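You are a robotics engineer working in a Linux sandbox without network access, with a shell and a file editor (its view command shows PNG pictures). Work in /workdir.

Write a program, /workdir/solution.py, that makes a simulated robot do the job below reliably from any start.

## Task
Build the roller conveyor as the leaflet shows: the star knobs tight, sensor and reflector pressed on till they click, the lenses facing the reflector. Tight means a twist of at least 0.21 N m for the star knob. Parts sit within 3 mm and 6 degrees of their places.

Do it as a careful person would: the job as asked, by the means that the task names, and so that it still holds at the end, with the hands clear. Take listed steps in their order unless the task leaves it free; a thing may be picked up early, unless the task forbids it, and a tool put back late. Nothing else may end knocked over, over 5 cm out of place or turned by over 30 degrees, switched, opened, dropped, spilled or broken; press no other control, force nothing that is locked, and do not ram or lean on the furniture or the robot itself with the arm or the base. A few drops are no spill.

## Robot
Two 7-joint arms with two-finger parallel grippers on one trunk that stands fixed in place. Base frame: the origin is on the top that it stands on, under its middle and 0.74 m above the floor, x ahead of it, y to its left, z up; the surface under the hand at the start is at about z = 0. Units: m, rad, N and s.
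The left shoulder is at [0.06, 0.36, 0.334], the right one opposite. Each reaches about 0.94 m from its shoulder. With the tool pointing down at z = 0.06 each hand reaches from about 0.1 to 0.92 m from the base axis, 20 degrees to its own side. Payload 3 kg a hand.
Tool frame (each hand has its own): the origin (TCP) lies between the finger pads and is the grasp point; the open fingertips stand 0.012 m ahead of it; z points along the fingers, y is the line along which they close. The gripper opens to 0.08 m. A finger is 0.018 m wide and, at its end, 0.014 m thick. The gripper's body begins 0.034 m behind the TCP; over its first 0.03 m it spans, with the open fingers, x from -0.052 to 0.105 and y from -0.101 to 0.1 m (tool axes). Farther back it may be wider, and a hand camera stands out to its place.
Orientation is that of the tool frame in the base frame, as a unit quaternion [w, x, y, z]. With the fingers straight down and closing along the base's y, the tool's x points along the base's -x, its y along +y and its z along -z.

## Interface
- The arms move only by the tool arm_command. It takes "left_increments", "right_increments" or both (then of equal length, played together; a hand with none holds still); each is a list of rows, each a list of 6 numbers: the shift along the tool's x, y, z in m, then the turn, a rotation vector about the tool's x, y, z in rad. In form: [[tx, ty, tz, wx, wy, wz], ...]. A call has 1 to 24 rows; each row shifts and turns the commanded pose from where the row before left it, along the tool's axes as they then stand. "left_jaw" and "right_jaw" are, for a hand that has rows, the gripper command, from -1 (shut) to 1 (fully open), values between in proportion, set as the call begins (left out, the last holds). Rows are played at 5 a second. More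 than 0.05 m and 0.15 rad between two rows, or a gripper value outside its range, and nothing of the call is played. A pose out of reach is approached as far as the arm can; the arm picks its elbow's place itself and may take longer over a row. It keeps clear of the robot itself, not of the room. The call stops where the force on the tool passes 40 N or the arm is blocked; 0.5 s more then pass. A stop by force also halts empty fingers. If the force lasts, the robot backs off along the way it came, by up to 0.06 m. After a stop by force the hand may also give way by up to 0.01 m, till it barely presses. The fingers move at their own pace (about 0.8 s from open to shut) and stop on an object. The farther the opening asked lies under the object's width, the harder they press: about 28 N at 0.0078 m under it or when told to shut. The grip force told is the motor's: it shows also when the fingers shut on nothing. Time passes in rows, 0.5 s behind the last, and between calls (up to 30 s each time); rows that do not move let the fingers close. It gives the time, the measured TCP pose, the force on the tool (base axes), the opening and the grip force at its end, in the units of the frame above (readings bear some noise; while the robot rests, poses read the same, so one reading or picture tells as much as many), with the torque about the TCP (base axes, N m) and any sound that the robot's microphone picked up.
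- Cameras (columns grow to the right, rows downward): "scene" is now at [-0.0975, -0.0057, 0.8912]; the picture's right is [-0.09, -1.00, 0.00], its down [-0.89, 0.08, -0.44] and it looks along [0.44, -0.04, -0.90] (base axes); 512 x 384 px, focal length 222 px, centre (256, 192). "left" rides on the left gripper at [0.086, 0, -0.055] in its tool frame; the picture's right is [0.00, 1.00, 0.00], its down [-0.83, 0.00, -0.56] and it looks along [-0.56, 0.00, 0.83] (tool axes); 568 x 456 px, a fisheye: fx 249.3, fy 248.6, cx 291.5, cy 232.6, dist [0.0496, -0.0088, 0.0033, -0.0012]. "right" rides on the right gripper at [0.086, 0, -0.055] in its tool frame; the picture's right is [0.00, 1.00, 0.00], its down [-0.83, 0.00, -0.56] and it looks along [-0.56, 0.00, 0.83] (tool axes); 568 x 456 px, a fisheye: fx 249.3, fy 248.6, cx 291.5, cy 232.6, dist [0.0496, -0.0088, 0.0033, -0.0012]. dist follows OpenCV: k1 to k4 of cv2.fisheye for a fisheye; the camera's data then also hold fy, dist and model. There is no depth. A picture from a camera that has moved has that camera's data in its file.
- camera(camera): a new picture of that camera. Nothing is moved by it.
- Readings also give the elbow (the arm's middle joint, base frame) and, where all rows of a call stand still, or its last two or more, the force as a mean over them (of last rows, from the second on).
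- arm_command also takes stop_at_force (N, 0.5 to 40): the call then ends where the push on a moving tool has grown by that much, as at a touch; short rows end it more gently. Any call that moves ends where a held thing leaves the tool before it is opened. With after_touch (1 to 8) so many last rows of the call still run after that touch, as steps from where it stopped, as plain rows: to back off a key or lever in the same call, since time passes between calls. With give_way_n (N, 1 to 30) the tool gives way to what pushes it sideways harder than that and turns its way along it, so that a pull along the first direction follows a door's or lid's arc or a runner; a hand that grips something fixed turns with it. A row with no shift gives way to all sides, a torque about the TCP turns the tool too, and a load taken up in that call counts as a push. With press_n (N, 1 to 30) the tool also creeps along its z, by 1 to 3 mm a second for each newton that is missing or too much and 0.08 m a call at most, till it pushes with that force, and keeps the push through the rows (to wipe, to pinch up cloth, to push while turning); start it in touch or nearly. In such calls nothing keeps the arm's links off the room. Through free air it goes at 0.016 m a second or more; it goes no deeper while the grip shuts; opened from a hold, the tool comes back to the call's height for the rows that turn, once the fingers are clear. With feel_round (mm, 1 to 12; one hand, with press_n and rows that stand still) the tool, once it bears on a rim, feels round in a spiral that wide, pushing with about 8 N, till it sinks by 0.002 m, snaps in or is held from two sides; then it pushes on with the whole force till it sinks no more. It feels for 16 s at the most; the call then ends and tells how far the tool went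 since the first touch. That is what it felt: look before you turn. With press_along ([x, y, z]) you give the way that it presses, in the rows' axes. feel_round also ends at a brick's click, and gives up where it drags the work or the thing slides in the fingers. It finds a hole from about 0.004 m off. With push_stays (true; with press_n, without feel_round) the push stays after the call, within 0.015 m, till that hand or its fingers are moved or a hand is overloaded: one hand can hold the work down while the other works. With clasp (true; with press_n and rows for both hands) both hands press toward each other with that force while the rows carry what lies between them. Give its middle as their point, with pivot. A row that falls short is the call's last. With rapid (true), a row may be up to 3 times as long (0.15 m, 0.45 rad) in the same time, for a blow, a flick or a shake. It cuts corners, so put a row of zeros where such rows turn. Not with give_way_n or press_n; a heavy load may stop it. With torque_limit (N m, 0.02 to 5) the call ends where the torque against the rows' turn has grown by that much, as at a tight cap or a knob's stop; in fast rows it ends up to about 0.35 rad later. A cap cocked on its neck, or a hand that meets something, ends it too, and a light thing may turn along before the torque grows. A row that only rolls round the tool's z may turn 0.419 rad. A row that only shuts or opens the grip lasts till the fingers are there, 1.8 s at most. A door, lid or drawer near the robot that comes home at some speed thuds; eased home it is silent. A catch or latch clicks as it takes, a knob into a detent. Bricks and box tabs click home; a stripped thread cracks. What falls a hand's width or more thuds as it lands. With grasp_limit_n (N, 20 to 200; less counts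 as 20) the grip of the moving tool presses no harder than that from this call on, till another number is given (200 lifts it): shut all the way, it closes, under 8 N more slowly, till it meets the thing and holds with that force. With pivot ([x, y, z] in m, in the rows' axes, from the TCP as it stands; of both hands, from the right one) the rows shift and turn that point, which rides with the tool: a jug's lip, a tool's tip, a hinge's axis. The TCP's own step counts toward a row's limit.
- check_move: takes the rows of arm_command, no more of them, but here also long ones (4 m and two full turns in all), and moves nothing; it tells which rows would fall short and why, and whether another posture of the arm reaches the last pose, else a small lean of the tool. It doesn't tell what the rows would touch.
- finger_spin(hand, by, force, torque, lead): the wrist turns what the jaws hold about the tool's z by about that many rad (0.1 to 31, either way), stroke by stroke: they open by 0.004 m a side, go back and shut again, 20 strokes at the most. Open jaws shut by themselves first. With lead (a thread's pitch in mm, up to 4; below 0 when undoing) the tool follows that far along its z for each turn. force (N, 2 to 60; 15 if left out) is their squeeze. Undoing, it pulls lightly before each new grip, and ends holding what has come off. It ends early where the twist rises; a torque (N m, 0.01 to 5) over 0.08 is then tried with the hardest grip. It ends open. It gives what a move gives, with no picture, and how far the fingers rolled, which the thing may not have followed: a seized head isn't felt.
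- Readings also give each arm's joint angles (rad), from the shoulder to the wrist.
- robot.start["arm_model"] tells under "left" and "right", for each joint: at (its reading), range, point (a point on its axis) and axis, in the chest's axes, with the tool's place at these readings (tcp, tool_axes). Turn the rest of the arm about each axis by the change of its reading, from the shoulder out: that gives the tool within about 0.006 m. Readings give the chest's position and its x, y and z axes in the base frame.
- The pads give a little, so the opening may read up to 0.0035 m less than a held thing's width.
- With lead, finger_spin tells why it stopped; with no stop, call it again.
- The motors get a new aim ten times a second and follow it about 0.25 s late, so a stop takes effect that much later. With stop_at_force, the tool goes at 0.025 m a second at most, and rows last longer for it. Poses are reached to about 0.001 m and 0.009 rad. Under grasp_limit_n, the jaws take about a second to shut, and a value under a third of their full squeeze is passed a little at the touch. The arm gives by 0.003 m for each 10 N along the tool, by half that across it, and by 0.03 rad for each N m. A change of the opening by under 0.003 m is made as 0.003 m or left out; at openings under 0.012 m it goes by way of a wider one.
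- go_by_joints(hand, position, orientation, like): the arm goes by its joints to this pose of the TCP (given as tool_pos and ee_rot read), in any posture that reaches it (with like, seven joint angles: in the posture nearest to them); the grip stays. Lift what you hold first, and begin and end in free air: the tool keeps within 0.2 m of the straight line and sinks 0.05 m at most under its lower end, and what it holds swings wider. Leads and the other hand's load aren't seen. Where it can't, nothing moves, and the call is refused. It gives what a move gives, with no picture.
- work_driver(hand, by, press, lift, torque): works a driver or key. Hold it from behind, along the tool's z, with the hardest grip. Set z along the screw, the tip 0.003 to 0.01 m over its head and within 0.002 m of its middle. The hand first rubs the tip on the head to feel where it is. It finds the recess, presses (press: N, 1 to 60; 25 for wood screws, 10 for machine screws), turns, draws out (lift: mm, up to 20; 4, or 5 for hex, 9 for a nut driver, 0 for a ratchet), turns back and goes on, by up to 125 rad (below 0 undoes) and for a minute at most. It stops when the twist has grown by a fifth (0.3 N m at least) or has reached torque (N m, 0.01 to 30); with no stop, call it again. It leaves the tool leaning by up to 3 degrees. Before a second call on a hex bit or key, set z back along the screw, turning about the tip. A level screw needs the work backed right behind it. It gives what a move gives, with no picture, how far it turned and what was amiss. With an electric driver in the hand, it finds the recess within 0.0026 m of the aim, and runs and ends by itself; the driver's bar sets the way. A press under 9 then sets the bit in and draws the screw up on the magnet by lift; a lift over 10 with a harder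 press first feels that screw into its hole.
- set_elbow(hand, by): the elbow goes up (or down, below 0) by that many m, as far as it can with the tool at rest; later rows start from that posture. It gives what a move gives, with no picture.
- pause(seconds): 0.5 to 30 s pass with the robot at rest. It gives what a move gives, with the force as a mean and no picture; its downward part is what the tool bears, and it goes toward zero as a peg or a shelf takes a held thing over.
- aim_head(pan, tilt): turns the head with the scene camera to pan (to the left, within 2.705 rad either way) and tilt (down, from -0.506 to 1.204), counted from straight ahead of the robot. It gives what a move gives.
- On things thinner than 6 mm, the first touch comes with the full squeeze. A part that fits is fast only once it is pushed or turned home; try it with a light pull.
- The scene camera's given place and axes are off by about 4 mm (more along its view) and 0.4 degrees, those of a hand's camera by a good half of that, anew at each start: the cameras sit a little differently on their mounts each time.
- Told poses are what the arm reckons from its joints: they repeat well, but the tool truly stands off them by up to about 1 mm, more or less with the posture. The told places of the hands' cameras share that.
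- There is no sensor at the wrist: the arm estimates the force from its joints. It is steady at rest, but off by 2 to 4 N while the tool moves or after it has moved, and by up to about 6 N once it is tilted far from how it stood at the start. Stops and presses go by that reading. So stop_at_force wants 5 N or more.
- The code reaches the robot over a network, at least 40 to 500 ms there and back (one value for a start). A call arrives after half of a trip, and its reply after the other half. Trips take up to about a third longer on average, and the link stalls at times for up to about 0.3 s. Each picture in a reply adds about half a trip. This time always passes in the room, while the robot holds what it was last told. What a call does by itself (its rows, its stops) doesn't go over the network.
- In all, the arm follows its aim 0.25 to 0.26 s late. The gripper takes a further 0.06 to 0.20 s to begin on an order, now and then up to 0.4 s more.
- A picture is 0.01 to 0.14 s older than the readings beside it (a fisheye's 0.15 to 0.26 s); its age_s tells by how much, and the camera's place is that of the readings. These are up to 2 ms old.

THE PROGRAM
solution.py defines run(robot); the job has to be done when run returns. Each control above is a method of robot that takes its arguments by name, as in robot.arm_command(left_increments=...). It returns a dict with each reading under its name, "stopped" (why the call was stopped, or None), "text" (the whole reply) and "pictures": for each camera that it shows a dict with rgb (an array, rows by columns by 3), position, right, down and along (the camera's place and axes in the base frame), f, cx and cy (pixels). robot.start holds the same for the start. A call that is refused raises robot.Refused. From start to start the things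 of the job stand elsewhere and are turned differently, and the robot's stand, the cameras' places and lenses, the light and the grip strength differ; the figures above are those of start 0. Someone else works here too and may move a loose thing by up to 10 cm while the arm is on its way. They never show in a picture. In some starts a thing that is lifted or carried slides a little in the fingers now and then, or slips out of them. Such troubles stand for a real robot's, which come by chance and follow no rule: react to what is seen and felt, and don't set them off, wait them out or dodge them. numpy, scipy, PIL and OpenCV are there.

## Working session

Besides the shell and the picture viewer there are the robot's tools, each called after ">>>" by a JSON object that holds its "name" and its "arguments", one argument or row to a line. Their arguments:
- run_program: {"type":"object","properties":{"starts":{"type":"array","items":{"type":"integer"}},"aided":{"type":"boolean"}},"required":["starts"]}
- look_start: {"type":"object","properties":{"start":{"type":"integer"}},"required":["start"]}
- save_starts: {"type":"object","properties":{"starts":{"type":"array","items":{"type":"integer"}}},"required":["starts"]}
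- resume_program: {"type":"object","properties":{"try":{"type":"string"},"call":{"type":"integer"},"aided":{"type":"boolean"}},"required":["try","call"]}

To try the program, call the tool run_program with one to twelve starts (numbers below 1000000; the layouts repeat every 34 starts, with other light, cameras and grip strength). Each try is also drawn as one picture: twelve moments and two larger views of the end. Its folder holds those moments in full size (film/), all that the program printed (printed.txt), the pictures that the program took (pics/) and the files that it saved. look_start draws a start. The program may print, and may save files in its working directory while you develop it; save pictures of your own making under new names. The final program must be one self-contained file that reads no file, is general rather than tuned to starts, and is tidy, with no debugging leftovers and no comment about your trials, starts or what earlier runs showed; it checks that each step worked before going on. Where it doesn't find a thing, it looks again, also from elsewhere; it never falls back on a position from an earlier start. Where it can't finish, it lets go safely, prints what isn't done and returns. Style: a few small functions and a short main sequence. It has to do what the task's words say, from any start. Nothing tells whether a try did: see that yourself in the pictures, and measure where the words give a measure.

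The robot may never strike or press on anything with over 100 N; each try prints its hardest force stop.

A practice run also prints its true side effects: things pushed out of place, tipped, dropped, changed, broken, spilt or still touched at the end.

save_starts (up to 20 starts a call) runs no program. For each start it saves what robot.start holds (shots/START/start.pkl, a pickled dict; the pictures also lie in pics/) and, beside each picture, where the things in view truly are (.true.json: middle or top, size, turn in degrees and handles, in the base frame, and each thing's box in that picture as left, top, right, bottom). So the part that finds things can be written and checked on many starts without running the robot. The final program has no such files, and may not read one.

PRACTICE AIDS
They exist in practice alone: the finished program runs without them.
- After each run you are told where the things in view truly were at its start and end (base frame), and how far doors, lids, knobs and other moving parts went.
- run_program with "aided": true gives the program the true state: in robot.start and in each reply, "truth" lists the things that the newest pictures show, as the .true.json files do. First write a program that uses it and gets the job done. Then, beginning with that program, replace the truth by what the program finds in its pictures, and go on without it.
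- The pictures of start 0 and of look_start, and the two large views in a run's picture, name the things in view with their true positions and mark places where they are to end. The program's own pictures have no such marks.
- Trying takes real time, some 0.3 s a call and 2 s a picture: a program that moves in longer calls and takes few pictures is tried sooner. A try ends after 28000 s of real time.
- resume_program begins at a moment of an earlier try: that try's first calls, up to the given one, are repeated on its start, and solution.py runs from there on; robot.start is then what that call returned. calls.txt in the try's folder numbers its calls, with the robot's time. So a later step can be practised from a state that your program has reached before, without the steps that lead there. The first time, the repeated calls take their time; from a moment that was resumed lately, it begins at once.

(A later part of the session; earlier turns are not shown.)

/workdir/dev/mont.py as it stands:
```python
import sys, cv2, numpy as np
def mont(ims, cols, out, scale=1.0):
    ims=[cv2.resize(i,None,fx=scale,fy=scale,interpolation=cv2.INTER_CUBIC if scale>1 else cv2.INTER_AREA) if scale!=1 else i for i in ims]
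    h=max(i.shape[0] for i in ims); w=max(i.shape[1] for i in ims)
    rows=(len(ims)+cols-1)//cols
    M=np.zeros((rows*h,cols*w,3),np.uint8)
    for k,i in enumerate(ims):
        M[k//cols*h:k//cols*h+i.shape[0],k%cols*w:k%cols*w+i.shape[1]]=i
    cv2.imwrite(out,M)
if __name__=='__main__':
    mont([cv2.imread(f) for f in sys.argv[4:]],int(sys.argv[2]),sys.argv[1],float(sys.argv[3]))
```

```bash
cd /workdir; cat dev/src/7_*.py dev/src/8_*.py dev/debug.py
```

```text
# ---------------------------------------------------------------- fitting the parts

TIGHT = 0.38  # N m: the twist that a star knob is given, with a margin for the reading's error
PITCH = 0.001
THREAD_TURNS = 6
LOBE = np.pi / 3
MOST_PUSH = 0.04  # by which the leaflet may be moved


def aligned(cell, arm, target):
    """The tool pose that brings the held thing to its target, from one picture of both it and the frame."""
    view = arm.look()
    inspect(arm, view)
    blockers = np.concatenate([cell.solids(cell.frame, arm.held), arm.pose @ arm.grip @ arm.held.kind.solids])
    frame, share = fit([view], FRAME, cell.frame.pose, (1.5, 1.5, 0.7, 0.15, 0.15, 0.25), blockers)
    return (frame if share > 0.4 else cell.frame.pose) @ inv(cell.frame.pose) @ target @ inv(arm.grip)


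def lower(cell, arm, target, depth, left):
    """Lowers the held thing into its seat of some depth till no more than `left` remains; returns the tool's goal."""
    tool = target @ inv(arm.grip)
    arm.travel([raised(tool, depth + 0.015), tool])
    for _ in range(3):
        arm.move(raised(aligned(cell, arm, target), depth + 0.003), rest=1)
        tool = aligned(cell, arm, target)
        arm.command([raised(tool, depth + 0.001), raised(tool, -0.002)], stop_at_force=8)
        if arm.holds() and arm.pose[2, 3] - tool[2, 3] > left:
            arm.command([], rest=2, press_n=8, feel_round=2.5)
        if not arm.holds():
            raise Trouble(f'the {arm.held.kind.name} has left the fingers')
        if arm.pose[2, 3] - tool[2, 3] < left:
            return tool
        arm.move(at_height(arm.aim, tool[2, 3] + depth + 0.012), rest=1)
    raise Trouble(f'the {arm.held.kind.name} does not go in')


def lay_in(cell, arm, target, depth):
    lower(cell, arm, target, depth, 0.003)


def press_on(cell, arm, target, depth):
    """Pushes the held sensor or reflector onto its peg till it clicks."""
    tool = lower(cell, arm, target, depth, depth - 0.003)
    for push in (15, 25, 35):
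        reply = arm.command([], rest=10, press_n=push)
        if 'click' in reply['text']:
            return
    raise Trouble(f'the {arm.held.kind.name} does not click')


def roll_range(arm, tool):
    """How far back and on the hand is free to roll from a pose, in whole lobes of a knob."""
    def free(angle):
        poses = line([tool, tool @ turn(z=angle / 2), tool @ turn(z=angle)], 1, 0.15)
        room = gap(poses[:, None] @ hand_boxes(spread_fingers(KNOB)), arm.cell.obstacles(arm, arm.held))
        return room > 3 * MM and arm.strain(arm.track(arm.joints[None], poses))[0] < np.inf

    back, on = (next(k for k in (2, 1, 0) if k == 0 or free(sign * k * LOBE)) for sign in (-1, 1))
    if back + on == 0:
        raise Trouble('the hand has no room to turn the star knob')
    return -back * LOBE, on * LOBE


def screw_on(cell, arm, target, depth):
    """Starts the held knob on its stud and turns it, stroke by stroke, till two strokes in a row find it tight."""
    tool = lower(cell, arm, target, depth, depth - 0.0045)
    centre = pointing_down(*(tool @ arm.grip)[:2, 3], target[2, 3] + 0.011, heading(tool @ turn(y=np.pi)))
    back, on = roll_range(arm, centre)
    arm.move(at_height(tool, arm.aim[2, 3]))
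    arm.roll(back)
    turned, snug, start = 0.0, False, back
    while turned < 2 * np.pi * (THREAD_TURNS + 4):
        push = {'press_n': 6} if turned < 2 * np.pi else {}
        stopped = arm.roll(on - start, 0.08 if snug else 0.4, torque_limit=TIGHT, **push)['stopped']
        end = difference(centre, arm.pose)[5]
        if stopped and snug and end - start < 0.4:
            return
        turned, snug = turned + max(end - start, 0.1), bool(stopped)
        arm.set_fingers(spread_fingers(KNOB))
        arm.move(raised(centre, PITCH * max(THREAD_TURNS - turned / (2 * np.pi), 0)) @ turn(z=end))
        start = end - LOBE * np.floor((end - back + 0.1) / LOBE)
        arm.roll(start - end)
        arm.set_fingers(0)
        if not arm.holds():
            raise Trouble('the star knob has left its stud')
    raise Trouble('the star knob does not get tight')


def check_seat(cell, arm, thing, target):
    """Looks whether a thing that was let go sits in its place."""
    place, share = fit([arm.look()], thing.kind, thing.pose, (2, 2, 2, 2, 2, 3), cell.solids(thing))
    if share < 0.3:
        raise Trouble(f'the {thing.kind.name} is not to be seen in its place')
    thing.pose = place
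    if apart(place, target) > 2.8 * MM or place[2, 2] < np.cos(5 * DEG):
        raise Trouble(f'the {thing.kind.name} does not sit in its place')
    thing.fitted = True


def clear_frame(cell):
    """Takes parts that lie inside the frame out of it before the rollers shut them in."""
    inside = cell.frame.pose @ boxes((-50, 50, -185, 185, -60, -30))
    for thing in list(cell.things):
        if thing.kind in STOCK and not thing.fitted and gap(thing.solids, inside) < 0:
            set_down(cell, take(cell, [thing], []))


def make_room(cell):
    """Slides the leaflet back a little if it leans where the hand has to work over the far rail."""
    find_leaflet(cell)
    spots = [(26, 18, 90), *[(y, 37, yaw) for y in STUDS for yaw in (-30, 30)]]
    hands = np.array([cell.frame.pose @ pointing_down(RAIL_MIDDLE * MM, y * MM, z * MM, yaw * DEG) @ hand_boxes(0.04)
                      for y, z, yaw in spots])
    leaflet, spare = cell.leaflet, MOST_PUSH - cell.pushed
    if gap(hands, leaflet.solids) > 3 * MM or spare < 5 * MM:
        return
    way = next((way for way in np.arange(0.01, spare, 0.005)
                if gap(hands, leaflet.pose @ shift(way) @ LEAFLET.solids) > 8 * MM), spare)
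    before, after = (leaflet.pose @ pointing_down(x, 0, 0.076) @ turn(y=-25 * DEG) for x in (0.017, 0.027 + way))
    arm = min(cell.arms, key=lambda arm: awkwardness(arm, [before, after]) + 0.2 * arm.parked)
    cell.use(arm)
    arm.set_fingers(OPEN)
    arm.travel([raised(before, 0.04), before, after])
    arm.command([before, after], stop_at_force=12)
    cell.pushed += way
    arm.move(before, raised(before, 0.04))
    find_leaflet(cell)


# ---------------------------------------------------------------- the job

@dataclass
class Step:
    name: str
    kind: Kind
    place: tuple  # x, y, z in mm and the turn in degrees, in the frame's axes
    depth: float  # of its seat
    fasten: callable
    prepare: callable = None

    def targets(self, frame):
        ways = 1 if self.fasten is press_on else self.kind.symmetry
        return [frame @ shift(*np.array(self.place[:3]) * MM) @ turn(z=(self.place[3] + 360 * k / ways) * DEG)
                for k in range(ways)]


STEPS = [
    Step('drive roller', DRIVE_ROLLER, (0, NOTCHES[0], -8.5, 0), 0.012, lay_in, clear_frame),
    *[Step(f'steel roller {k}', STEEL_ROLLER, (0, NOTCHES[k], -8.5, 0), 0.012, lay_in, clear_frame) for k in range(1, 7)],
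    Step('far side guide', GUIDE, (RAIL_MIDDLE, 26, 8, 90), 0.028, lay_in, make_room),
    Step('near side guide', GUIDE, (-RAIL_MIDDLE, 26, 8, 90), 0.028, lay_in),
    *[Step(f'star knob {k + 1}', KNOB, (x, y, 27.5, 0), 0.012, screw_on)
      for k, (y, x) in enumerate(product(STUDS, (RAIL_MIDDLE, -RAIL_MIDDLE)))],
    Step('light sensor', SENSOR, (RAIL_MIDDLE, PEG, 18, 180), 0.011, press_on),
    Step('reflector', REFLECTOR, (-RAIL_MIDDLE, PEG, 18, 0), 0.011, press_on),
    Step('end stop', END_STOP, (0, SLOT, -1, 0), 0.024, lay_in)]


def carry_out(cell, step):
    if step.prepare:
        step.prepare(cell)
    if not cell.loose(step.kind):
        raise Trouble(f'no loose {step.kind.name} is to be seen')
    arm, target = fetch(cell, cell.loose(step.kind), step.targets(cell.frame.pose))
    thing = arm.held
    step.fasten(cell, arm, target, step.depth)
    release(arm)
    check_seat(cell, arm, thing, target)


def install(cell, step):
    """Carries a step out; after a mishap it lets go, looks the table over and tries again."""
    for attempt in range(4):
        try:
            if attempt:
                look_again(cell, attempt)
            return carry_out(cell, step)
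        except Trouble as trouble:
            print(f'{step.name}: {trouble}')
            let_go(cell)
    raise Trouble(f'gave up on the {step.name}')


def run(robot):
    cell, open_steps = Cell(robot), list(STEPS)
    try:
        survey(cell)
        while open_steps:
            install(cell, open_steps[0])
            open_steps.pop(0)
    except Trouble as trouble:
        print(f'Stopped: {trouble}. Not done: {", ".join(step.name for step in open_steps)}.')
    for arm in cell.arms:
        arm.command([at_height(arm.aim, max(arm.aim[2, 3], 0.25))])


# ---- development logging
import pickle, time, traceback
np.set_printoptions(precision=2, suppress=True, linewidth=220)
LOG = open('log.txt', 'w'); SHOTS = []; CELL = []; NCALL = [0]
def log(*a):
    t = CELL[0].state.get('time', 0) if CELL else 0
    print(f'[{t:6.1f} #{NCALL[0]}]', *a, file=LOG, flush=True)
def show(P): 
    return f'{P[:3,3]*1000}{Rotation.from_matrix(P[:3,:3]).as_rotvec()/DEG}'
def dshow(A, B):
    d = difference(A, B); return f'{d[:3]*1000}{d[3:]/DEG}'
_init = Cell.__init__
def _i(self, robot):
    _init(self, robot); CELL[:] = [self]
Cell.__init__ = _i
_ir = Arm.in_reach
def _r(self, w):
    NCALL[0] += 1; r = _ir(self, w)
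    if not r: log('not in reach')
    return r
Arm.in_reach = _r
_do = Cell.do
def _d(self, control, **kw):
    NCALL[0] += 1; r = _do(self, control, **kw)
    side = kw.get('hand') or ('left' if 'left_increments' in kw else 'right')
    opts = {k: v for k, v in kw.items() if 'increments' not in k and k not in ('like', 'position', 'orientation')}
    known = ('time', 'left_', 'right_', 'chest', 'head', 'stopped', 'text', 'pictures', 'truth')
    extra = {k: v for k, v in r.items() if not k.startswith(known) and 'joints allow' not in k}
    SNAP[NCALL[0]] = snapshot()
    log(control, side, len(kw.get(side + '_increments', [])), opts, np.array(r[side + '_tool_pos']) * 1000, 'F', np.array(r[side + '_force']), 'T', r[side + '_ft_torque'][2], 'w', r[side + '_width'], (r['stopped'] or '').replace('; the commanded pose now lies on the row\'s line, as far along as the tool got', ''), extra or '')
    return r
Cell.do = _d
_look = Arm.look
def _l(self):
    v = _look(self); NCALL[0] += 1; v.n = len(SHOTS)
    SHOTS.append(dict(name=self.name, call=NCALL[0], pic={k: x for k, x in v.lens.items() if k != 'rgb'}, tool=self.pose, mount=self.mount, width=float(self.reading('width')), fits=[]))
    log('look', self.name, v.n); return v
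Arm.look = _l
SNAP = {}
KINDS = [FRAME, LEAFLET, *RACKS, *STOCK]
def snapshot():
    c = CELL[0]
    ix = lambda t: None if t is None else c.things.index(t) if t in c.things else None
    return dict(things=[(KINDS.index(t.kind), {k: v for k, v in vars(t).items() if k != 'kind'}) for t in c.things], model=c.robot.start['arm_model'],
                arms=[{k: (ix(v) if k == 'held' else v) for k, v in vars(a).items() if k in ('aim', 'agreed', 'opening', 'held', 'grip', 'mount', 'parked', 'solids', 'links')} for a in c.arms])
def restore(robot, folder, call):
    snaps = pickle.load(open(f'/workdir/runs/{folder}/snaps.pkl', 'rb')); s = snaps[min(k for k in snaps if k > call) if call + 1 in snaps and False else max(k for k in snaps if k <= call)]
    robot.start.setdefault('arm_model', s['model'])
    c = Cell(robot); NCALL[0] = call
    for k, v in s['things']:
        t = Thing(KINDS[k], v['pose']); vars(t).update(v); c.things.append(t)
    c.frame, c.leaflet = [next(t for t in c.things if t.kind is k) for k in (FRAME, LEAFLET)]
    for a, v in zip(c.arms, s['arms']):
        vars(a).update(v); a.held = None if v['held'] is None else c.things[v['held']]; a.aim = a.pose
    return c
QUIET = []
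_find = Cell.find
def _f(self, kind, views, *a, **k):
    QUIET.append(1)
    try: r = _find(self, kind, views, *a, **k)
    finally: QUIET.pop()
    log('find', kind.name, [v.n for v in views], [show(p) for p in r]); return r
Cell.find = _f
_fit = fit
def fit(views, kind, start, spread, blockers, *a, **k):
    r = _fit(views, kind, start, spread, blockers, *a, **k)
    if len(views) <= 3 and not QUIET:
        log('   fit', kind.name, [v.n for v in views], dshow(start, r[0]), f'{r[1]:.2f}')
        for v in views: SHOTS[v.n]['fits'].append((kind.name, start, r[0], r[1], np.float32(blockers), spread))
    return r
def save_state(name='state.pkl'):
    c = CELL[0]
    pickle.dump(dict(things=[(t.kind.name, t.kind.half, t.pose, t.fitted) for t in c.things], mounts=[a.mount for a in c.arms]), open(name, 'wb'))
def finish():
    pickle.dump(SHOTS, open('shots.pkl', 'wb'))
    pickle.dump(SNAP, open('snaps.pkl', 'wb'))
    if CELL: save_state()
_print = print
def print(*a):
    log('PRINT', *a); _print(*a)
_run = run
def run(robot):
    try:
        _run(robot)
    except Exception:
        log(traceback.format_exc()); print(traceback.format_exc()[-600:])
    finally:
        finish()
```

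```bash
cd /workdir; cat dev/dry.py dev/data.py dev/lg.sh dev/sub.py dev/ov.py dev/crop.py; cat dev/build.sh; ls runs/016_start25; ls shots | head -50
```

```text
"""dry run of the planner with a kinematic fake robot: python3 dev/dry.py main.py starts..."""
import sys, time, traceback; sys.path.insert(0,'/workdir/dev')
from data import *
exec(code()+(open(sys.argv[1]).read() if sys.argv[1]!='-' else ''))
np.set_printoptions(precision=1,suppress=True,linewidth=200)
import os; VERB=os.environ.get('V')
LEAF=pickle.load(open('/workdir/dev/leaf.pkl','rb'))
def log(*a):
    if VERB: print(*a)
def show(P): return f'{P[:3,3]*1000}{Rotation.from_matrix(P[:3,:3]).as_rotvec()/DEG}'
dshow=lambda a,b:''
save_state=lambda *a:None
def world(s):
    T=truth(s); F=shift(.407,round((LEAF[s][0][1,3]-.043)/.1)*.1+.043,.06); W={FRAME:[F]}
    L=F@LEAF[s][1]; W[LEAFLET]=[shift(L[0,3],L[1,3],.006)@turn(z=heading(L))]
    while gap(W[LEAFLET][0]@LEAFLET.solids,F@FRAME.solids)<0: W[LEAFLET][0]=shift(.002)@W[LEAFLET][0]
    if s==27: T.append(dict(name='light sensor',centre=[.18,-.385,.018],yaw=-100))
    for k in STOCK:
        W[k]=[shift(*t['centre'][:2],k.height)@turn(z=(t['yaw']+{END_STOP:90,SENSOR:-90,REFLECTOR:90}.get(k,0))*DEG) for t in T if t['name']==k.name]
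    R=W[DRIVE_ROLLER]+W[STEEL_ROLLER]
    for k,sg in zip(RACKS,(1,-1)):
        r=[p for p in R if (p[1,3]-F[1,3])*sg>0]; W[k]=[shift(*np.mean([p[:2,3] for p in r],0),.011)@turn(z=heading(r[0]))]
    return W
class Fake:
    class Refused(Exception): pass
    def __init__(s,n):
        s.start=pickle.load(open(f'/workdir/shots/{n}/start.pkl','rb')); s.st={k:v for k,v in s.start.items() if k not in('pictures',)}; s.t=0; s.calls=0; s.notes=[]; s.aims={}
    def arm(s,n): return [a for a in CELL[0].arms if a.name==n][0]
    def put(s,a,q):
        P=a.chain(q[None])[0][0]; s.st=dict(s.st); s.st[a.name+'_joint angles']=q; s.st[a.name+'_tool_pos']=P[:3,3]
        s.st[a.name+'_ee_rot']=np.roll(Rotation.from_matrix(P[:3,:3]).as_quat(),1); s.st.update(stopped=None,text='tight click',time=s.t,sound='click'); s.calls+=1; return s.st
    def rows(s,a,rows):
        P=a.aim; ps=[P]
        for r in rows: P=P@pose(r[:3],r[3:]); ps.append(P)
        return line(ps,.02,.1)
    def arm_command(s,**k):
        n='left' if 'left_increments' in k else 'right'; a=s.arm(n); P=s.aims.get(n,a.pose); ps=[P]
        for r in k[n+'_increments']:
            assert norm(r[:3])<=.05 and (norm(r[3:])<=.15 or (norm(r[:5])==0 and abs(r[5])<=.419)),r
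            P=P@pose(r[:3],r[3:]); ps.append(P)
        s.aims[n]=P; ps=line(ps,.02,.1); tr=a.track(a.joints[None],ps)[0]; s.t+=.2*len(k[n+'_increments'])+.8
        if (tr<a.low).any() or (tr>a.high).any(): s.notes.append(f'LIMIT {n} {show(P)}')
        room=a.room(a.balls(tr)).min()
        if room<-.005: s.notes.append(f'LINK {room:.3f} {show(P)}')
        if 'torque_limit' in k:
            s.spins=getattr(s,'spins',0)+1
            if s.spins%4 in (3,0): s.aims.pop(n); st=s.put(a,a.joints); st['stopped']='torque'; return st
        st=s.put(a,tr[-1])
        if n+'_jaw' in k:
            w=(k[n+'_jaw']+1)*.04
            if w<.001:
                t=min((t for t in a.cell.things if t.kind in STOCK),key=lambda t:apart(t.pose,P)); w=(a.held or t).kind.width-.001
            st[n+'_width']=w
        return st
    def check_move(s,**k):
        n='left' if 'left_increments' in k else 'right'; a=s.arm(n); tr=a.track(a.joints[None],s.rows(a,k[n+'_increments']))[0]; s.t+=.3
        return dict(text='bad' if (tr<a.low).any() or (tr>a.high).any() else 'every row is in reach')
    def go_by_joints(s,hand,position,orientation,like):
        a=s.arm(hand); s.t+=3; s.aims.pop(hand,None); return s.put(a,np.array(like))
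    def finger_spin(s,hand,**k):
        a=s.arm(hand); s.t+=10; return s.put(a,a.joints)
    def pause(s,**k): return s.st
CELL=[]; _init=Cell.__init__
def _i(self,robot): _init(self,robot); CELL[:]=[self]
Cell.__init__=_i
class V0:
    def __init__(s,a): s.camera=a.pose@shift(.086,0,-.055); s.a=a
    def colour(s,name,pts):
        k=min((SENSOR,REFLECTOR),key=lambda k:min([norm(t.pose[:3,3]-pts[0].mean(0)) for t in s.a.cell.things if t.kind is k]))
        t=[t for t in s.a.cell.things if t.kind is k][0]
        return np.array(float(apply(inv(t.pose),pts[0]).mean(0)[0]>.008))
Arm.look=lambda self:V0(self)
def fit(views,kind,start,*a,**k): return start,.9
def sweep(views,kind,*a,**k): return [(W[kind][0],1)]
def calibrate(arm,views,frame): return W[FRAME][0]
Cell.find=lambda self,kind,views,count,*a,**k:[W[kind][0]@shift(self.pushed)] if kind is LEAFLET else W[kind][:count]
def look_again(cell,attempt): pass
import builtins
def print(*a,**k):
    if 'flush' in k or VERB: builtins.print(*a,**k)
    else: CELL[0].robot.notes.append('!!'+' '.join(map(str,a)))
_choose=choose
def choose(cell,things,targets):
    t0=time.time(); r=_choose(cell,things,targets); thing,arm,g,sq,sl=r[:5]; T=thing.pose@g
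    ang=Rotation.from_matrix((turn(z=-heading(T@turn(y=np.pi)))@T@turn(y=np.pi))[:3,:3]).as_rotvec()/DEG
    room=gap(line([raised(T,.09),T],.01,1)[:,None]@hand_boxes(spread_fingers(thing.kind)),cell.obstacles(arm,thing))*1000
    odd=abs(ang).max()>21 or abs(ang[0])>1 or room<2 or norm(sl[:3,3])>0 or time.time()-t0>12
    txt=f"{thing.kind.name.split()[-1]}{np.round(thing.pose[:2,3]*1000).astype(int)} {arm.name[0]} yaw{heading(T@turn(y=np.pi))/DEG:.0f} tilt{np.round(ang[:2]).astype(int)} off{np.round(g[[0,2],3]*1000)} slide{np.round(sl[:2,3]*1000).astype(int)} room{room:.1f} {time.time()-t0:.0f}s"
    log(txt)
    if odd: cell.robot.notes.append(txt)
    return r
_sd=set_down
def set_down(cell,arm,*a):
    t=arm.held; _sd(cell,arm,*a); cell.robot.notes.append(f'setdown{np.round(t.pose[:2,3]*1000).astype(int)}')
def check_seat(cell,arm,thing,target): thing.pose=target; thing.fitted=True
_rr=roll_range
def roll_range(arm,tool):
    r=_rr(arm,tool)
    if r[1]-r[0]<3: arm.cell.robot.notes.append(f'range{np.round(np.array(r)/DEG)}')
    return r
if VERB and os.path.exists('/workdir/dev/dry_extra.py'): exec(open('/workdir/dev/dry_extra.py').read())
for s in map(int,sys.argv[2:]):
    W=world(s); R=Fake(s); t0=time.time()
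    try: run(R); res='ok'
    except Exception as e:
        res='FAIL '+repr(e)
        if VERB or not isinstance(e,Trouble): traceback.print_exc()
    print(s,res,f'sim{R.t:.0f}s real{time.time()-t0:.0f}s calls{R.calls} push{CELL[0].pushed*1000:.0f}',' | '.join(R.notes),flush=True)
import pickle, glob, json, numpy as np
def survey(s):
    return pickle.load(open(glob.glob(f'/workdir/runs/00[67]_start{s}/log.pkl')[0],'rb'))
def truth(s):
    T=[]
    for f in sorted(glob.glob(f'/workdir/shots/{s%34}/pics/*.true.json')):
        for t in json.load(open(f))['things']:
            if not any(u['name']==t['name'] and np.allclose(u['centre'],t['centre'],atol=2e-3) for u in T): T.append(t)
    return T
STARTS=[0,3,6,7,9,21,25,27]
def code():
    return ''.join(open(f).read() for f in sorted(glob.glob('/workdir/dev/src/[1-9]_*.py')))
def overlay(view, items, scale=2, crop=None):
    import cv2
    im=cv2.resize(np.ascontiguousarray(view.lens['rgb'][:,:,::-1]),None,fx=scale,fy=scale,interpolation=cv2.INTER_CUBIC)
    im=(255*(im/255.)**0.7).astype(np.uint8)
    for edges,world,blockers in items:
        pl=np.linalg.inv(view.camera)@world
        e=view.visible(edges,pl,blockers)
        for p in view.pixels(e[:,0]@pl[:3,:3].T+pl[:3,3]):
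            q=((p+0.5)*scale-0.5).round().astype(int); im[q[1],q[0]]=(255,0,255)
            if scale>2: im[q[1]:q[1]+2,q[0]:q[0]+2]=(255,0,255)
    if crop is not None:
        c=view.pixels((np.linalg.inv(view.camera)@np.r_[crop[0],1])[:3]); r=crop[1]*scale
        im=cv2.getRectSubPix(im,(2*r,2*r),tuple(float(x) for x in np.round((c+0.5)*scale)+0.5))
    return im
def shots(d, g):
    import cv2, os
    S=pickle.load(open(d+'/shots.pkl','rb')); st=pickle.load(open(d+'/state.pkl','rb')); V=[]
    files=sorted((f for f in glob.glob(d+'/pics/*.png') if not os.path.basename(f).startswith('000')),key=lambda f:int(os.path.basename(f).split('_')[0]))[-len(S):]
    for s,f in zip(S,files):
        p=s['pic']
        if 'rgb' in p: p['rgb']=cv2.imdecode(p['rgb'],1)
        else: p['rgb']=cv2.imread(f)[:,:,::-1].copy()
        v=g['View'](p,g['told_camera'](p)@st['mounts'][s['name']=='right'],s['tool']@np.concatenate([g['finger_boxes'](s['width']),g['HAND']]))
        v.fits=s['fits']; v.tool=s['tool']; V.append(v)
    return V,st
#!/bin/bash
# lg.sh run from to : compact log between call numbers
awk -v a=$2 -v b=$3 '{ if (match($0,/#[0-9]+\]/)) n=substr($0,RSTART+1,RLENGTH-2)+0; if (n>=a && n<=b) print }' /workdir/runs/$1/log.txt | sed -E 's/^\[ *[0-9.]+ //; s/arm_command/cmd/; s/ +/ /g; s/stopped in row ([0-9]+) \([a-z]+ hand\): /STOP\1 /; s/the force on the tool changed by as much as was asked/touch/; s/; the commanded pose is now the measured one//; s/\{\}//; s/stop_at_force/saf/; s/'"'"'//g' | cut -c1-${4:-200}
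def sub(path, old, new, count=1):
    path=path if '/' in path else __import__('glob').glob(f'/workdir/dev/src/{path}_*.py')[0]
    s=open(path).read(); assert old in s, (path, old); open(path,'w').write(s.replace(old,new,count))
def between(path, start, end, new):
    path=path if '/' in path else __import__('glob').glob(f'/workdir/dev/src/{path}_*.py')[0]
    s=open(path).read(); a=s.index(start); b=s.index(end,a+1) if end else len(s); open(path,'w').write(s[:a]+new+s[b:])
"""ov.py cols x0,x1,y0,y1 scale dir look[:fit index] ... : overlays of logged fits"""
import sys; sys.path.insert(0,'/workdir/dev')
from data import *
from mont import mont
exec(code())
K={k.name:k for k in [FRAME,LEAFLET,*STOCK]}
cols=int(sys.argv[1]); x0,x1,y0,y1=map(int,sys.argv[2].split(',')); sc=int(sys.argv[3]); ims=[]
for a in sys.argv[4:]:
    if a.startswith('runs'): V,st=shots(a,globals()); continue
    v=V[int(a.split(':')[0])]; fits=v.fits if ':' not in a else [v.fits[int(a.split(':')[1])]]
    im=overlay(v,[(K[f[0]].edges,f[2],np.concatenate([f[4],f[2]@K[f[0]].solids@np.diag([1,K[f[0]].fill,K[f[0]].fill,1])])) for f in fits],sc)[y0*sc:y1*sc,x0*sc:x1*sc].copy()
    cv2.putText(im,a,(3,14),0,.5,(0,255,255),1); ims.append(im)
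mont(ims,cols,'/workdir/v/a.png')
"""crop.py out cols x0 x1 y0 y1 scale dir looks... : montage of crops of numbered looks"""
import sys,glob,os,cv2,numpy as np
sys.path.insert(0,'/workdir/dev')
from mont import mont
cols=int(sys.argv[1]); x0,x1,y0,y1=map(int,sys.argv[2].split(',')); sc=float(sys.argv[3]); ims=[]
for a in sys.argv[4:]:
    if not a.lstrip('-').isdigit():
        files=sorted((f for f in glob.glob(a+'/pics/*.png') if not os.path.basename(f).startswith('000')),key=lambda f:int(os.path.basename(f).split('_')[0])); continue
    im=cv2.imread(files[int(a)])[y0:y1,x0:x1]
    im=cv2.resize((255*(im/255.)**0.7).astype(np.uint8),None,fx=sc,fy=sc,interpolation=cv2.INTER_CUBIC if sc>1 else cv2.INTER_AREA)
    cv2.putText(im,a,(3,14),0,.5,(255,0,255),1); ims.append(im)
mont(ims,cols,'/workdir/v/a.png')
#!/bin/bash
# usage: build.sh [extra files...]
cd /workdir; cat dev/src/[1-9]_*.py "$@" > solution.py; python3 -m py_compile solution.py && wc -l solution.py
calls.txt
film
film.png
log.txt
pics
printed.txt
shots.pkl
snaps.pkl
solution.py
state.pkl
0
1
10
11
12
13
14
15
16
17
18
19
2
20
21
22
23
24
25
26
27
28
29
3
30
31
32
33
4
5
6
7
8
9
```

```bash
cd /workdir; dev/lg.sh 016_start25 95 140 200
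```

```text
#95] cmd right 2  [405.5 117.6 71.9] F [ 1.4 -0.1 -2.7] T 0.08 w 0.0243 
#96] look right 27
#96] fit steel roller [27] [ 0.11 -0.19 -0. ][ 0. -0. -0.07] 0.55
#96] fit steel roller [27] [ 1.67 -0.17 -0.33][ 0.01 -1.16 -0.07] 0.48
#96] fit frame [27] [ 0.31 -0.31 -0.72][-0.32 -0.33 0.02] 0.80
#97] cmd right 2 {saf: 8} [406.4 118.1 57.4] F [ 1.6 -0.4 -0.4] T 0.06 w 0.0243 STOP2 touch 
#98] cmd right 1 {right_jaw: -0.22499999999999998} [406.2 117.2 57.4] F [ 1.5 0. -0.6] T 0.09 w 0.0314 
#99] cmd right 3  [405.7 117.3 107.3] F [ 1.6 -0.5 -1.8] T 0.07 w 0.0314 
#100] look right 28
#100] fit steel roller [28] [-1.03 -0.2 -5.56][ 0.12 -2.22 0.86] 0.47
#101] cmd right 1 {right_jaw: -0.015000000000000124} [405.8 117.4 107.1] F [ 1.5 -0.5 -1.8] T 0.06 w 0.0394 
#102] cmd right 2  [405.9 116.9 150.1] F [ 2.7 0. -1.6] T 0.07 w 0.0394 
#104] cmd right 18  [ 441.2 -350.4 280.1] F [ 0.5 1.2 -0.2] T 0.13 w 0.0394 
#105] look right 29
#107] cmd right 13  [480.8 -29.3 239.8] F [ 1.7 1. -0.3] T 0.09 w 0.0394 
#108] look right 30
#110] cmd right 24  [ 361.8 -720.1 378.6] F [ 2.2 0.3 -0.2] T 0.06 w 0.0394 
#112] cmd left 16  [440.6 290.2 281.4] F [-0.2 0.7 0. ] T 0.24 w 0.0314 
#113] look left 31
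#115] cmd left 13  [479.2 -31. 242.1] F [ 0.7 0.4 -0.2] T 0.07 w 0.0314 
#116] look left 32
#118] cmd left 11  [497.9 43.8 369.6] F [ 0.2 0.3 -0.8] T -0.07 w 0.0314 
#119] look left 33
#119] find leaflet [33] [[565.31 31.33 5.65][0.08 0.1 1.62]]
#119] find rack [29, 30, 31, 32] [[461.79 402.37 10.58][ 0.45 -0.58 105.58]]
#119] find rack [29, 30, 31, 32] [[ 462.1 -312.69 10.43][ -0.8 0.08 118.39]]
#119] find steel roller [29, 30, 31, 32] [[484.14 405.18 20.87][ -0.02 -0. 105.78], [ 461.51 -312.44 18.8 ][ -0.43 0.27 118.14], [528.09 417.58 20.83][ 0.04 -0.03 105.67], [ 421.66 -335.73 18.64][ -0.
#119] find side guide [29, 30, 31, 32] [[250.81 20.1 7.71][ 0.23 0.13 91.37], [191.82 96.26 8.65][ 0.24 -0.1 92.58]]
#119] find star knob [29, 30, 31, 32] [[168.98 290.68 13.66][-0. -0.05 10.63], [301.02 314.22 10.17][ -0.05 0.01 112.67], [ 292.05 -179.75 10.9 ][ 0.03 -0.01 123.18], [ 269.84 -233.92 10.79][-0.04 0.0
#119] find light sensor [29, 30, 31, 32] [[ 294.13 -301.87 17.1 ][ 0.28 0.01 164.02]]
#119] find reflector [29, 30, 31, 32] [[228.44 293.21 20.05][ 0.02 0.09 -156.43]]
#119] find end stop [29, 30, 31, 32] [[ 166.89 -226.57 23.25][ 0.3 0.46 126.63]]
#121] cmd left 24  [483.3 405.5 118.7] F [-0.3 1.6 -0.3] T 0.07 w 0.0314 
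#122] look left 34
#122] fit steel roller [34] [0.28 0.02 0.03][-0.01 0.02 -0.89] 0.46
#123] cmd left 3 {left_jaw: -0.22499999999999998} [483.6 405.8 57.4] F [ 0.8 0.1 -0.5] T 0.2 w 0.0314 
#124] look left 35
#124] fit steel roller [35] [ 0.08 0.05 -0.42][ 0. -0.15 -0.03] 0.43
#124] fit steel roller [34, 35] [-0.02 -0.03 -0.38][-0. -0.1 -0.01] 0.44
#125] cmd left 2 {saf: 12} [483.7 406.2 27. ] F [0.5 1.6 0.6] T 0.18 w 0.0314 
#126] cmd left 1 {left_jaw: -1.0} [483.7 406.1 27.2] F [0.5 1.9 0.9] T 0.2 w 0.0243 
#127] cmd left 4  [483.9 405.5 77. ] F [-0.1 0.4 -1.7] T -0.15 w 0.0243 
#128] look left 36
#128] fit steel roller [36] [ 0.16 -0.12 0.01][-0. 0.01 0.5 ] 0.50
#128] fit steel roller [36] [ 2.08 -0.08 0.05][-0.01 -0.68 0.54] 0.63
#130] cmd left 20  [405.1 117.2 85.7] F [-0.5 1.1 -0.7] T 0.02 w 0.0243 
#131] look left 37
#131] fit steel roller [37] [0.19 0.23 0.01][-0. 0. 0.05] 0.56
#131] fit steel roller [37] [-0.66 0.17 0.37][0.01 3.04 0.09] 0.51
#131] fit frame [37] [-0.36 0.14 -0.55][0.16 0.13 0.05] 0.76
#132] cmd left 2  [405.9 116.3 82.5] F [-2.8 2.7 24. ] T 0.18 w 0.0243 
#133] cmd left 2 {saf: 12} [404.9 117.5 113.4] F [ 0.1 1.1 -2.5] T -0.24 w 0.0243 
#134] cmd left 3 {saf: 8} [404.9 117.4 82.9] F [-0.1 0.4 1.2] T -0.09 w 0.0243 STOP2 touch 
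#135] cmd left 1 {left_jaw: -0.19250000000000012} [404.9 117.3 82.8] F [0.6 0.3 0.7] T -0.08 w 0.0323 
#136] cmd left 2  [404.6 117.1 150.7] F [ 0.7 1.3 -0.8] T -0.06 w 0.0323 
#138] cmd left 14  [350.7 419.3 279.7] F [ 0.6 0.2 -0.3] T 0.05 w 0.0323 
#139] look left 38
```

```bash
cd /workdir; dev/lg.sh 016_start25 40 95 200; python3 dev/ov.py 2 0,568,0,456 2 runs/016_start25 27:0 28 36:1 35:0
```

```text
#40] look left 9
#42] cmd left 17  [496.9 43.6 371.5] F [0.3 0.8 0.1] T 0.14 w 0.08 
#43] look left 10
#43] find leaflet [10] [[565.41 31.17 5.66][-0.01 0.11 1.59]]
#43] find rack [0, 1, 5, 6] [[462.06 401.97 11.56][ -0.21 -0.56 105.5 ]]
#43] find rack [0, 1, 5, 6] [[ 462.53 -312.87 11.07][ -1.49 0.52 118.3 ]]
#43] find drive roller [0, 1, 5, 6] [[439.77 395.49 21.08][ 0.17 -0.09 105.96]]
#43] find steel roller [0, 1, 5, 6] [[484.96 408.03 19.62][ -0.09 0.08 104.57], [ 462.16 -313.37 19.43][ -0.54 0.32 118.4 ], [ 421.58 -335.04 19.1 ][ -0.41 0.25 118.15], [527.67 419.18 20.99][ -0.03 0
#43] find side guide [0, 1, 5, 6] [[251.42 20.51 8.15][ 0.24 0.09 91.31], [192.06 96.29 8.28][ 0.19 0.03 92.66]]
#43] find star knob [0, 1, 5, 6] [[ 291.71 -179.1 11.72][ 0.03 0.03 123.25], [168.9 290.76 13.47][-0.01 -0.08 11.72], [299.94 315.14 12.65][ 0.02 -0.02 55.51], [ 269.38 -233.61 11.27][-0.03 0.02 22.71
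#43] find light sensor [0, 1, 5, 6] [[ 294.15 -301.38 17.91][ 0.31 0.18 167.69]]
#43] find reflector [0, 1, 5, 6] [[227.97 293.54 18.78][ 0.02 0.17 29.66]]
#43] find end stop [0, 1, 5, 6] [[ 165.98 -225.93 22.9 ][ 0.21 0.5 126.54]]
#45] cmd left 20  [440.3 395.8 115. ] F [-0.5 1.3 -0.1] T 0.14 w 0.08 
#46] look left 11
#46] fit drive roller [11] [-0.09 -0.1 -0.32][-0.01 -0.27 -0.45] 0.69
#47] cmd left 3 {left_jaw: -0.22499999999999998} [440.2 395.2 57.4] F [-0.3 0.9 -0.7] T 0.21 w 0.0314 
#48] look left 12
#48] fit drive roller [12] [-0.55 -0.04 -0.44][-0. 0.83 0.05] 0.62
#48] fit drive roller [11, 12] [ 0.02 0.01 -0.01][ 0.01 0.12 -0.02] 0.67
#49] cmd left 2 {saf: 12} [440.4 394.6 24.5] F [ 0. 0.3 -0.5] T 0.19 w 0.0314 
#50] cmd left 1 {left_jaw: -1.0} [440.3 394.6 24.6] F [ 0.1 0.6 -0.3] T 0.24 w 0.0243 
#51] cmd left 4  [440.4 394.8 74.7] F [ 0.9 1.1 -2.9] T 0.06 w 0.0243 
#52] look left 13
#52] fit drive roller [13] [ 1.23 0.25 -0.01][ 0. -0. 0.02] 0.63
#52] fit drive roller [13] [ 1.41 0.25 -0.2 ][ 0. -1.13 0.04] 0.66
#54] cmd left 18  [407.9 213.6 83.4] F [ 0.5 0.4 -1.2] T 0.14 w 0.0243 
#55] look left 14
#55] fit drive roller [14] [0.11 0.2 0. ][ 0. 0. -0.03] 0.62
#55] fit drive roller [14] [0.39 0.18 0.22][ 0.01 -1.26 -0.07] 0.68
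#55] fit frame [14] [-0.41 -0.52 -0.22][ 0.06 0.07 -0.04] 0.77
#56] cmd left 2  [408. 213.9 71.2] F [ 0.1 0.2 -2.6] T 0.18 w 0.0243 
#57] look left 15
#57] fit drive roller [15] [ 0.14 -0.14 -0. ][ 0. 0. -0.01] 0.59
#57] fit drive roller [15] [ 0.35 -0.13 0.02][ 0.01 -1.23 -0.02] 0.64
#57] fit frame [15] [-0.36 -0. -0.79][ 0.04 -0. -0.03] 0.69
#58] cmd left 2 {saf: 8} [408.2 213.6 56.4] F [ 0.1 -0.2 -1.6] T 0.0 w 0.0243 STOP2 touch 
#59] cmd left 1 {left_jaw: -0.22499999999999998} [408.2 213.6 56.4] F [ 0.8 0. -0.3] T -0.18 w 0.0314 
#60] cmd left 3  [407.3 213.9 106.8] F [ 0.2 0.9 -0.3] T -0.09 w 0.0314 
#61] look left 16
#61] fit drive roller [16] [-0.29 0.14 -0.39][-0.01 -1.4 -0.02] 0.82
#63] cmd left 14  [395.5 382.6 116.8] F [-0.6 1.2 0.4] T -0.03 w 0.0314 
#64] look left 17
#64] fit steel roller [17] [1.32 0.5 0.02][-0.01 0.6 1.05] 0.68
#65] cmd left 3 {left_jaw: -0.22499999999999998} [394.5 383.6 56.4] F [ 0.1 0.2 -0.7] T 0.12 w 0.0314 
#66] look left 18
#66] fit steel roller [18] [ 0.25 -0.42 0.18][-0.01 0.04 -0.08] 0.73
#66] fit steel roller [17, 18] [-0.1 0.14 -0.12][0.17 0.32 0.02] 0.68
#67] cmd left 2 {saf: 12} [395.6 383.8 27.3] F [-0.4 2.4 0.5] T 0.13 w 0.0314 
#68] cmd left 1 {left_jaw: -1.0} [395.5 383.9 27.3] F [-0.2 2.4 0.6] T 0.12 w 0.0243 
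#69] cmd left 4  [394.2 383.8 76.9] F [ 0.4 1.3 -3.2] T -0.14 w 0.0243 
#70] look left 19
#70] fit steel roller [19] [-0.1 -0.12 0.01][-0. -0.01 -0.05] 0.63
#70] fit steel roller [19] [-0.02 -0.11 0.33][-0. -0.27 -0.04] 0.65
#72] cmd left 16  [406.7 164.8 85.7] F [-1. -0.1 -2.2] T 0.0 w 0.0243 
#73] look left 20
#73] fit steel roller [20] [0.11 0.26 0. ][-0. -0.01 0.05] 0.65
#73] fit steel roller [20] [ 0.15 0.27 -0.48][-0.01 -0.66 0.04] 0.68
#73] fit frame [20] [-0.27 0.02 -0.39][ 0.1 0.23 -0.04] 0.78
#74] cmd left 2  [406.4 165.3 73.6] F [ 0.2 0.1 -2.7] T 0.02 w 0.0243 
#75] look left 21
#75] fit steel roller [21] [0.17 0.09 0. ][-0. -0.01 0.05] 0.58
#75] fit steel roller [21] [ 0.29 0.1 -0.61][-0.01 -3.55 0.17] 0.48
#75] fit frame [21] [-0.29 0. -0.48][ 0.14 0.06 -0. ] 0.73
#76] cmd left 2 {saf: 8} [407. 165.3 59.1] F [-0.9 0.3 0.1] T 0.14 w 0.0243 STOP2 touch 
#77] cmd left 1 {left_jaw: -0.22499999999999998} [407. 165.3 59. ] F [-0.6 0.5 0.5] T 0.15 w 0.0314 
#78] cmd left 3  [407.2 166.1 108.9] F [ 0.4 0.3 -0.4] T -0.08 w 0.0314 
#79] look left 22
#79] fit steel roller [22] [ 0.41 -0.13 0.16][-0.24 0.31 -0.12] 0.70
#81] cmd left 23  [361.2 720.1 380.6] F [-1.3 0.6 -1.2] T -0.08 w 0.0314 
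#82] go_by_joints right 0 {hand: right} [ 501.1 -287.8 199.4] F [ 1.6 -1.1 -0.7] T 0.05 w 0.08 
#84] cmd right 6  [ 501.1 -288.5 117.2] F [ 1.1 -0.3 0. ] T -0.03 w 0.08 
#85] look right 23
#85] fit steel roller [23] [-0.63 -0.59 -0.31][-0.02 0.17 -0.74] 0.44
#86] cmd right 3 {right_jaw: -0.22499999999999998} [ 501.3 -289.2 56.1] F [0.7 0.3 0.3] T 0.09 w 0.0317 
#87] look right 24
#87] fit steel roller [24] [-0.58 0.17 -0.46][0.01 0.42 0.53] 0.62
#87] fit steel roller [23, 24] [-0.08 -0.06 -0.21][-0.02 0.27 -0.04] 0.53
#88] cmd right 2 {saf: 12} [ 501.1 -288.8 25.8] F [1.5 0.4 0.2] T 0.16 w 0.0317 
#89] cmd right 1 {right_jaw: -1.0} [ 502.1 -288.7 26. ] F [ 2.4 -0.2 -0.4] T -0.03 w 0.0243 
#90] cmd right 4  [ 501.8 -289.5 76. ] F [ 1.7 1.2 -2.1] T 0.02 w 0.0243 
#91] look right 25
#91] fit steel roller [25] [ 0.21 -0.38 0.01][-0. -0. 0.23] 0.29
#91] fit steel roller [25] [-1.81 -0.45 1.28][ 0. -0.81 0.4 ] 0.60
#93] cmd right 16  [405.5 116.8 84.5] F [ 1.5 -0.2 -1.2] T 0.07 w 0.0243 
#94] look right 26
#94] fit steel roller [26] [ 0.38 1.17 -0.01][0. 0.01 0.11] 0.57
#94] fit steel roller [26] [0.78 1.3 0.12][ 0.02 -1.58 0.03] 0.48
#94] fit frame [26] [ 0.44 -0.26 -0.49][-0.31 -0.2 -0.01] 0.75
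#95] cmd right 2  [405.5 117.6 71.9] F [ 1.4 -0.1 -2.7] T 0.08 w 0.0243 
```

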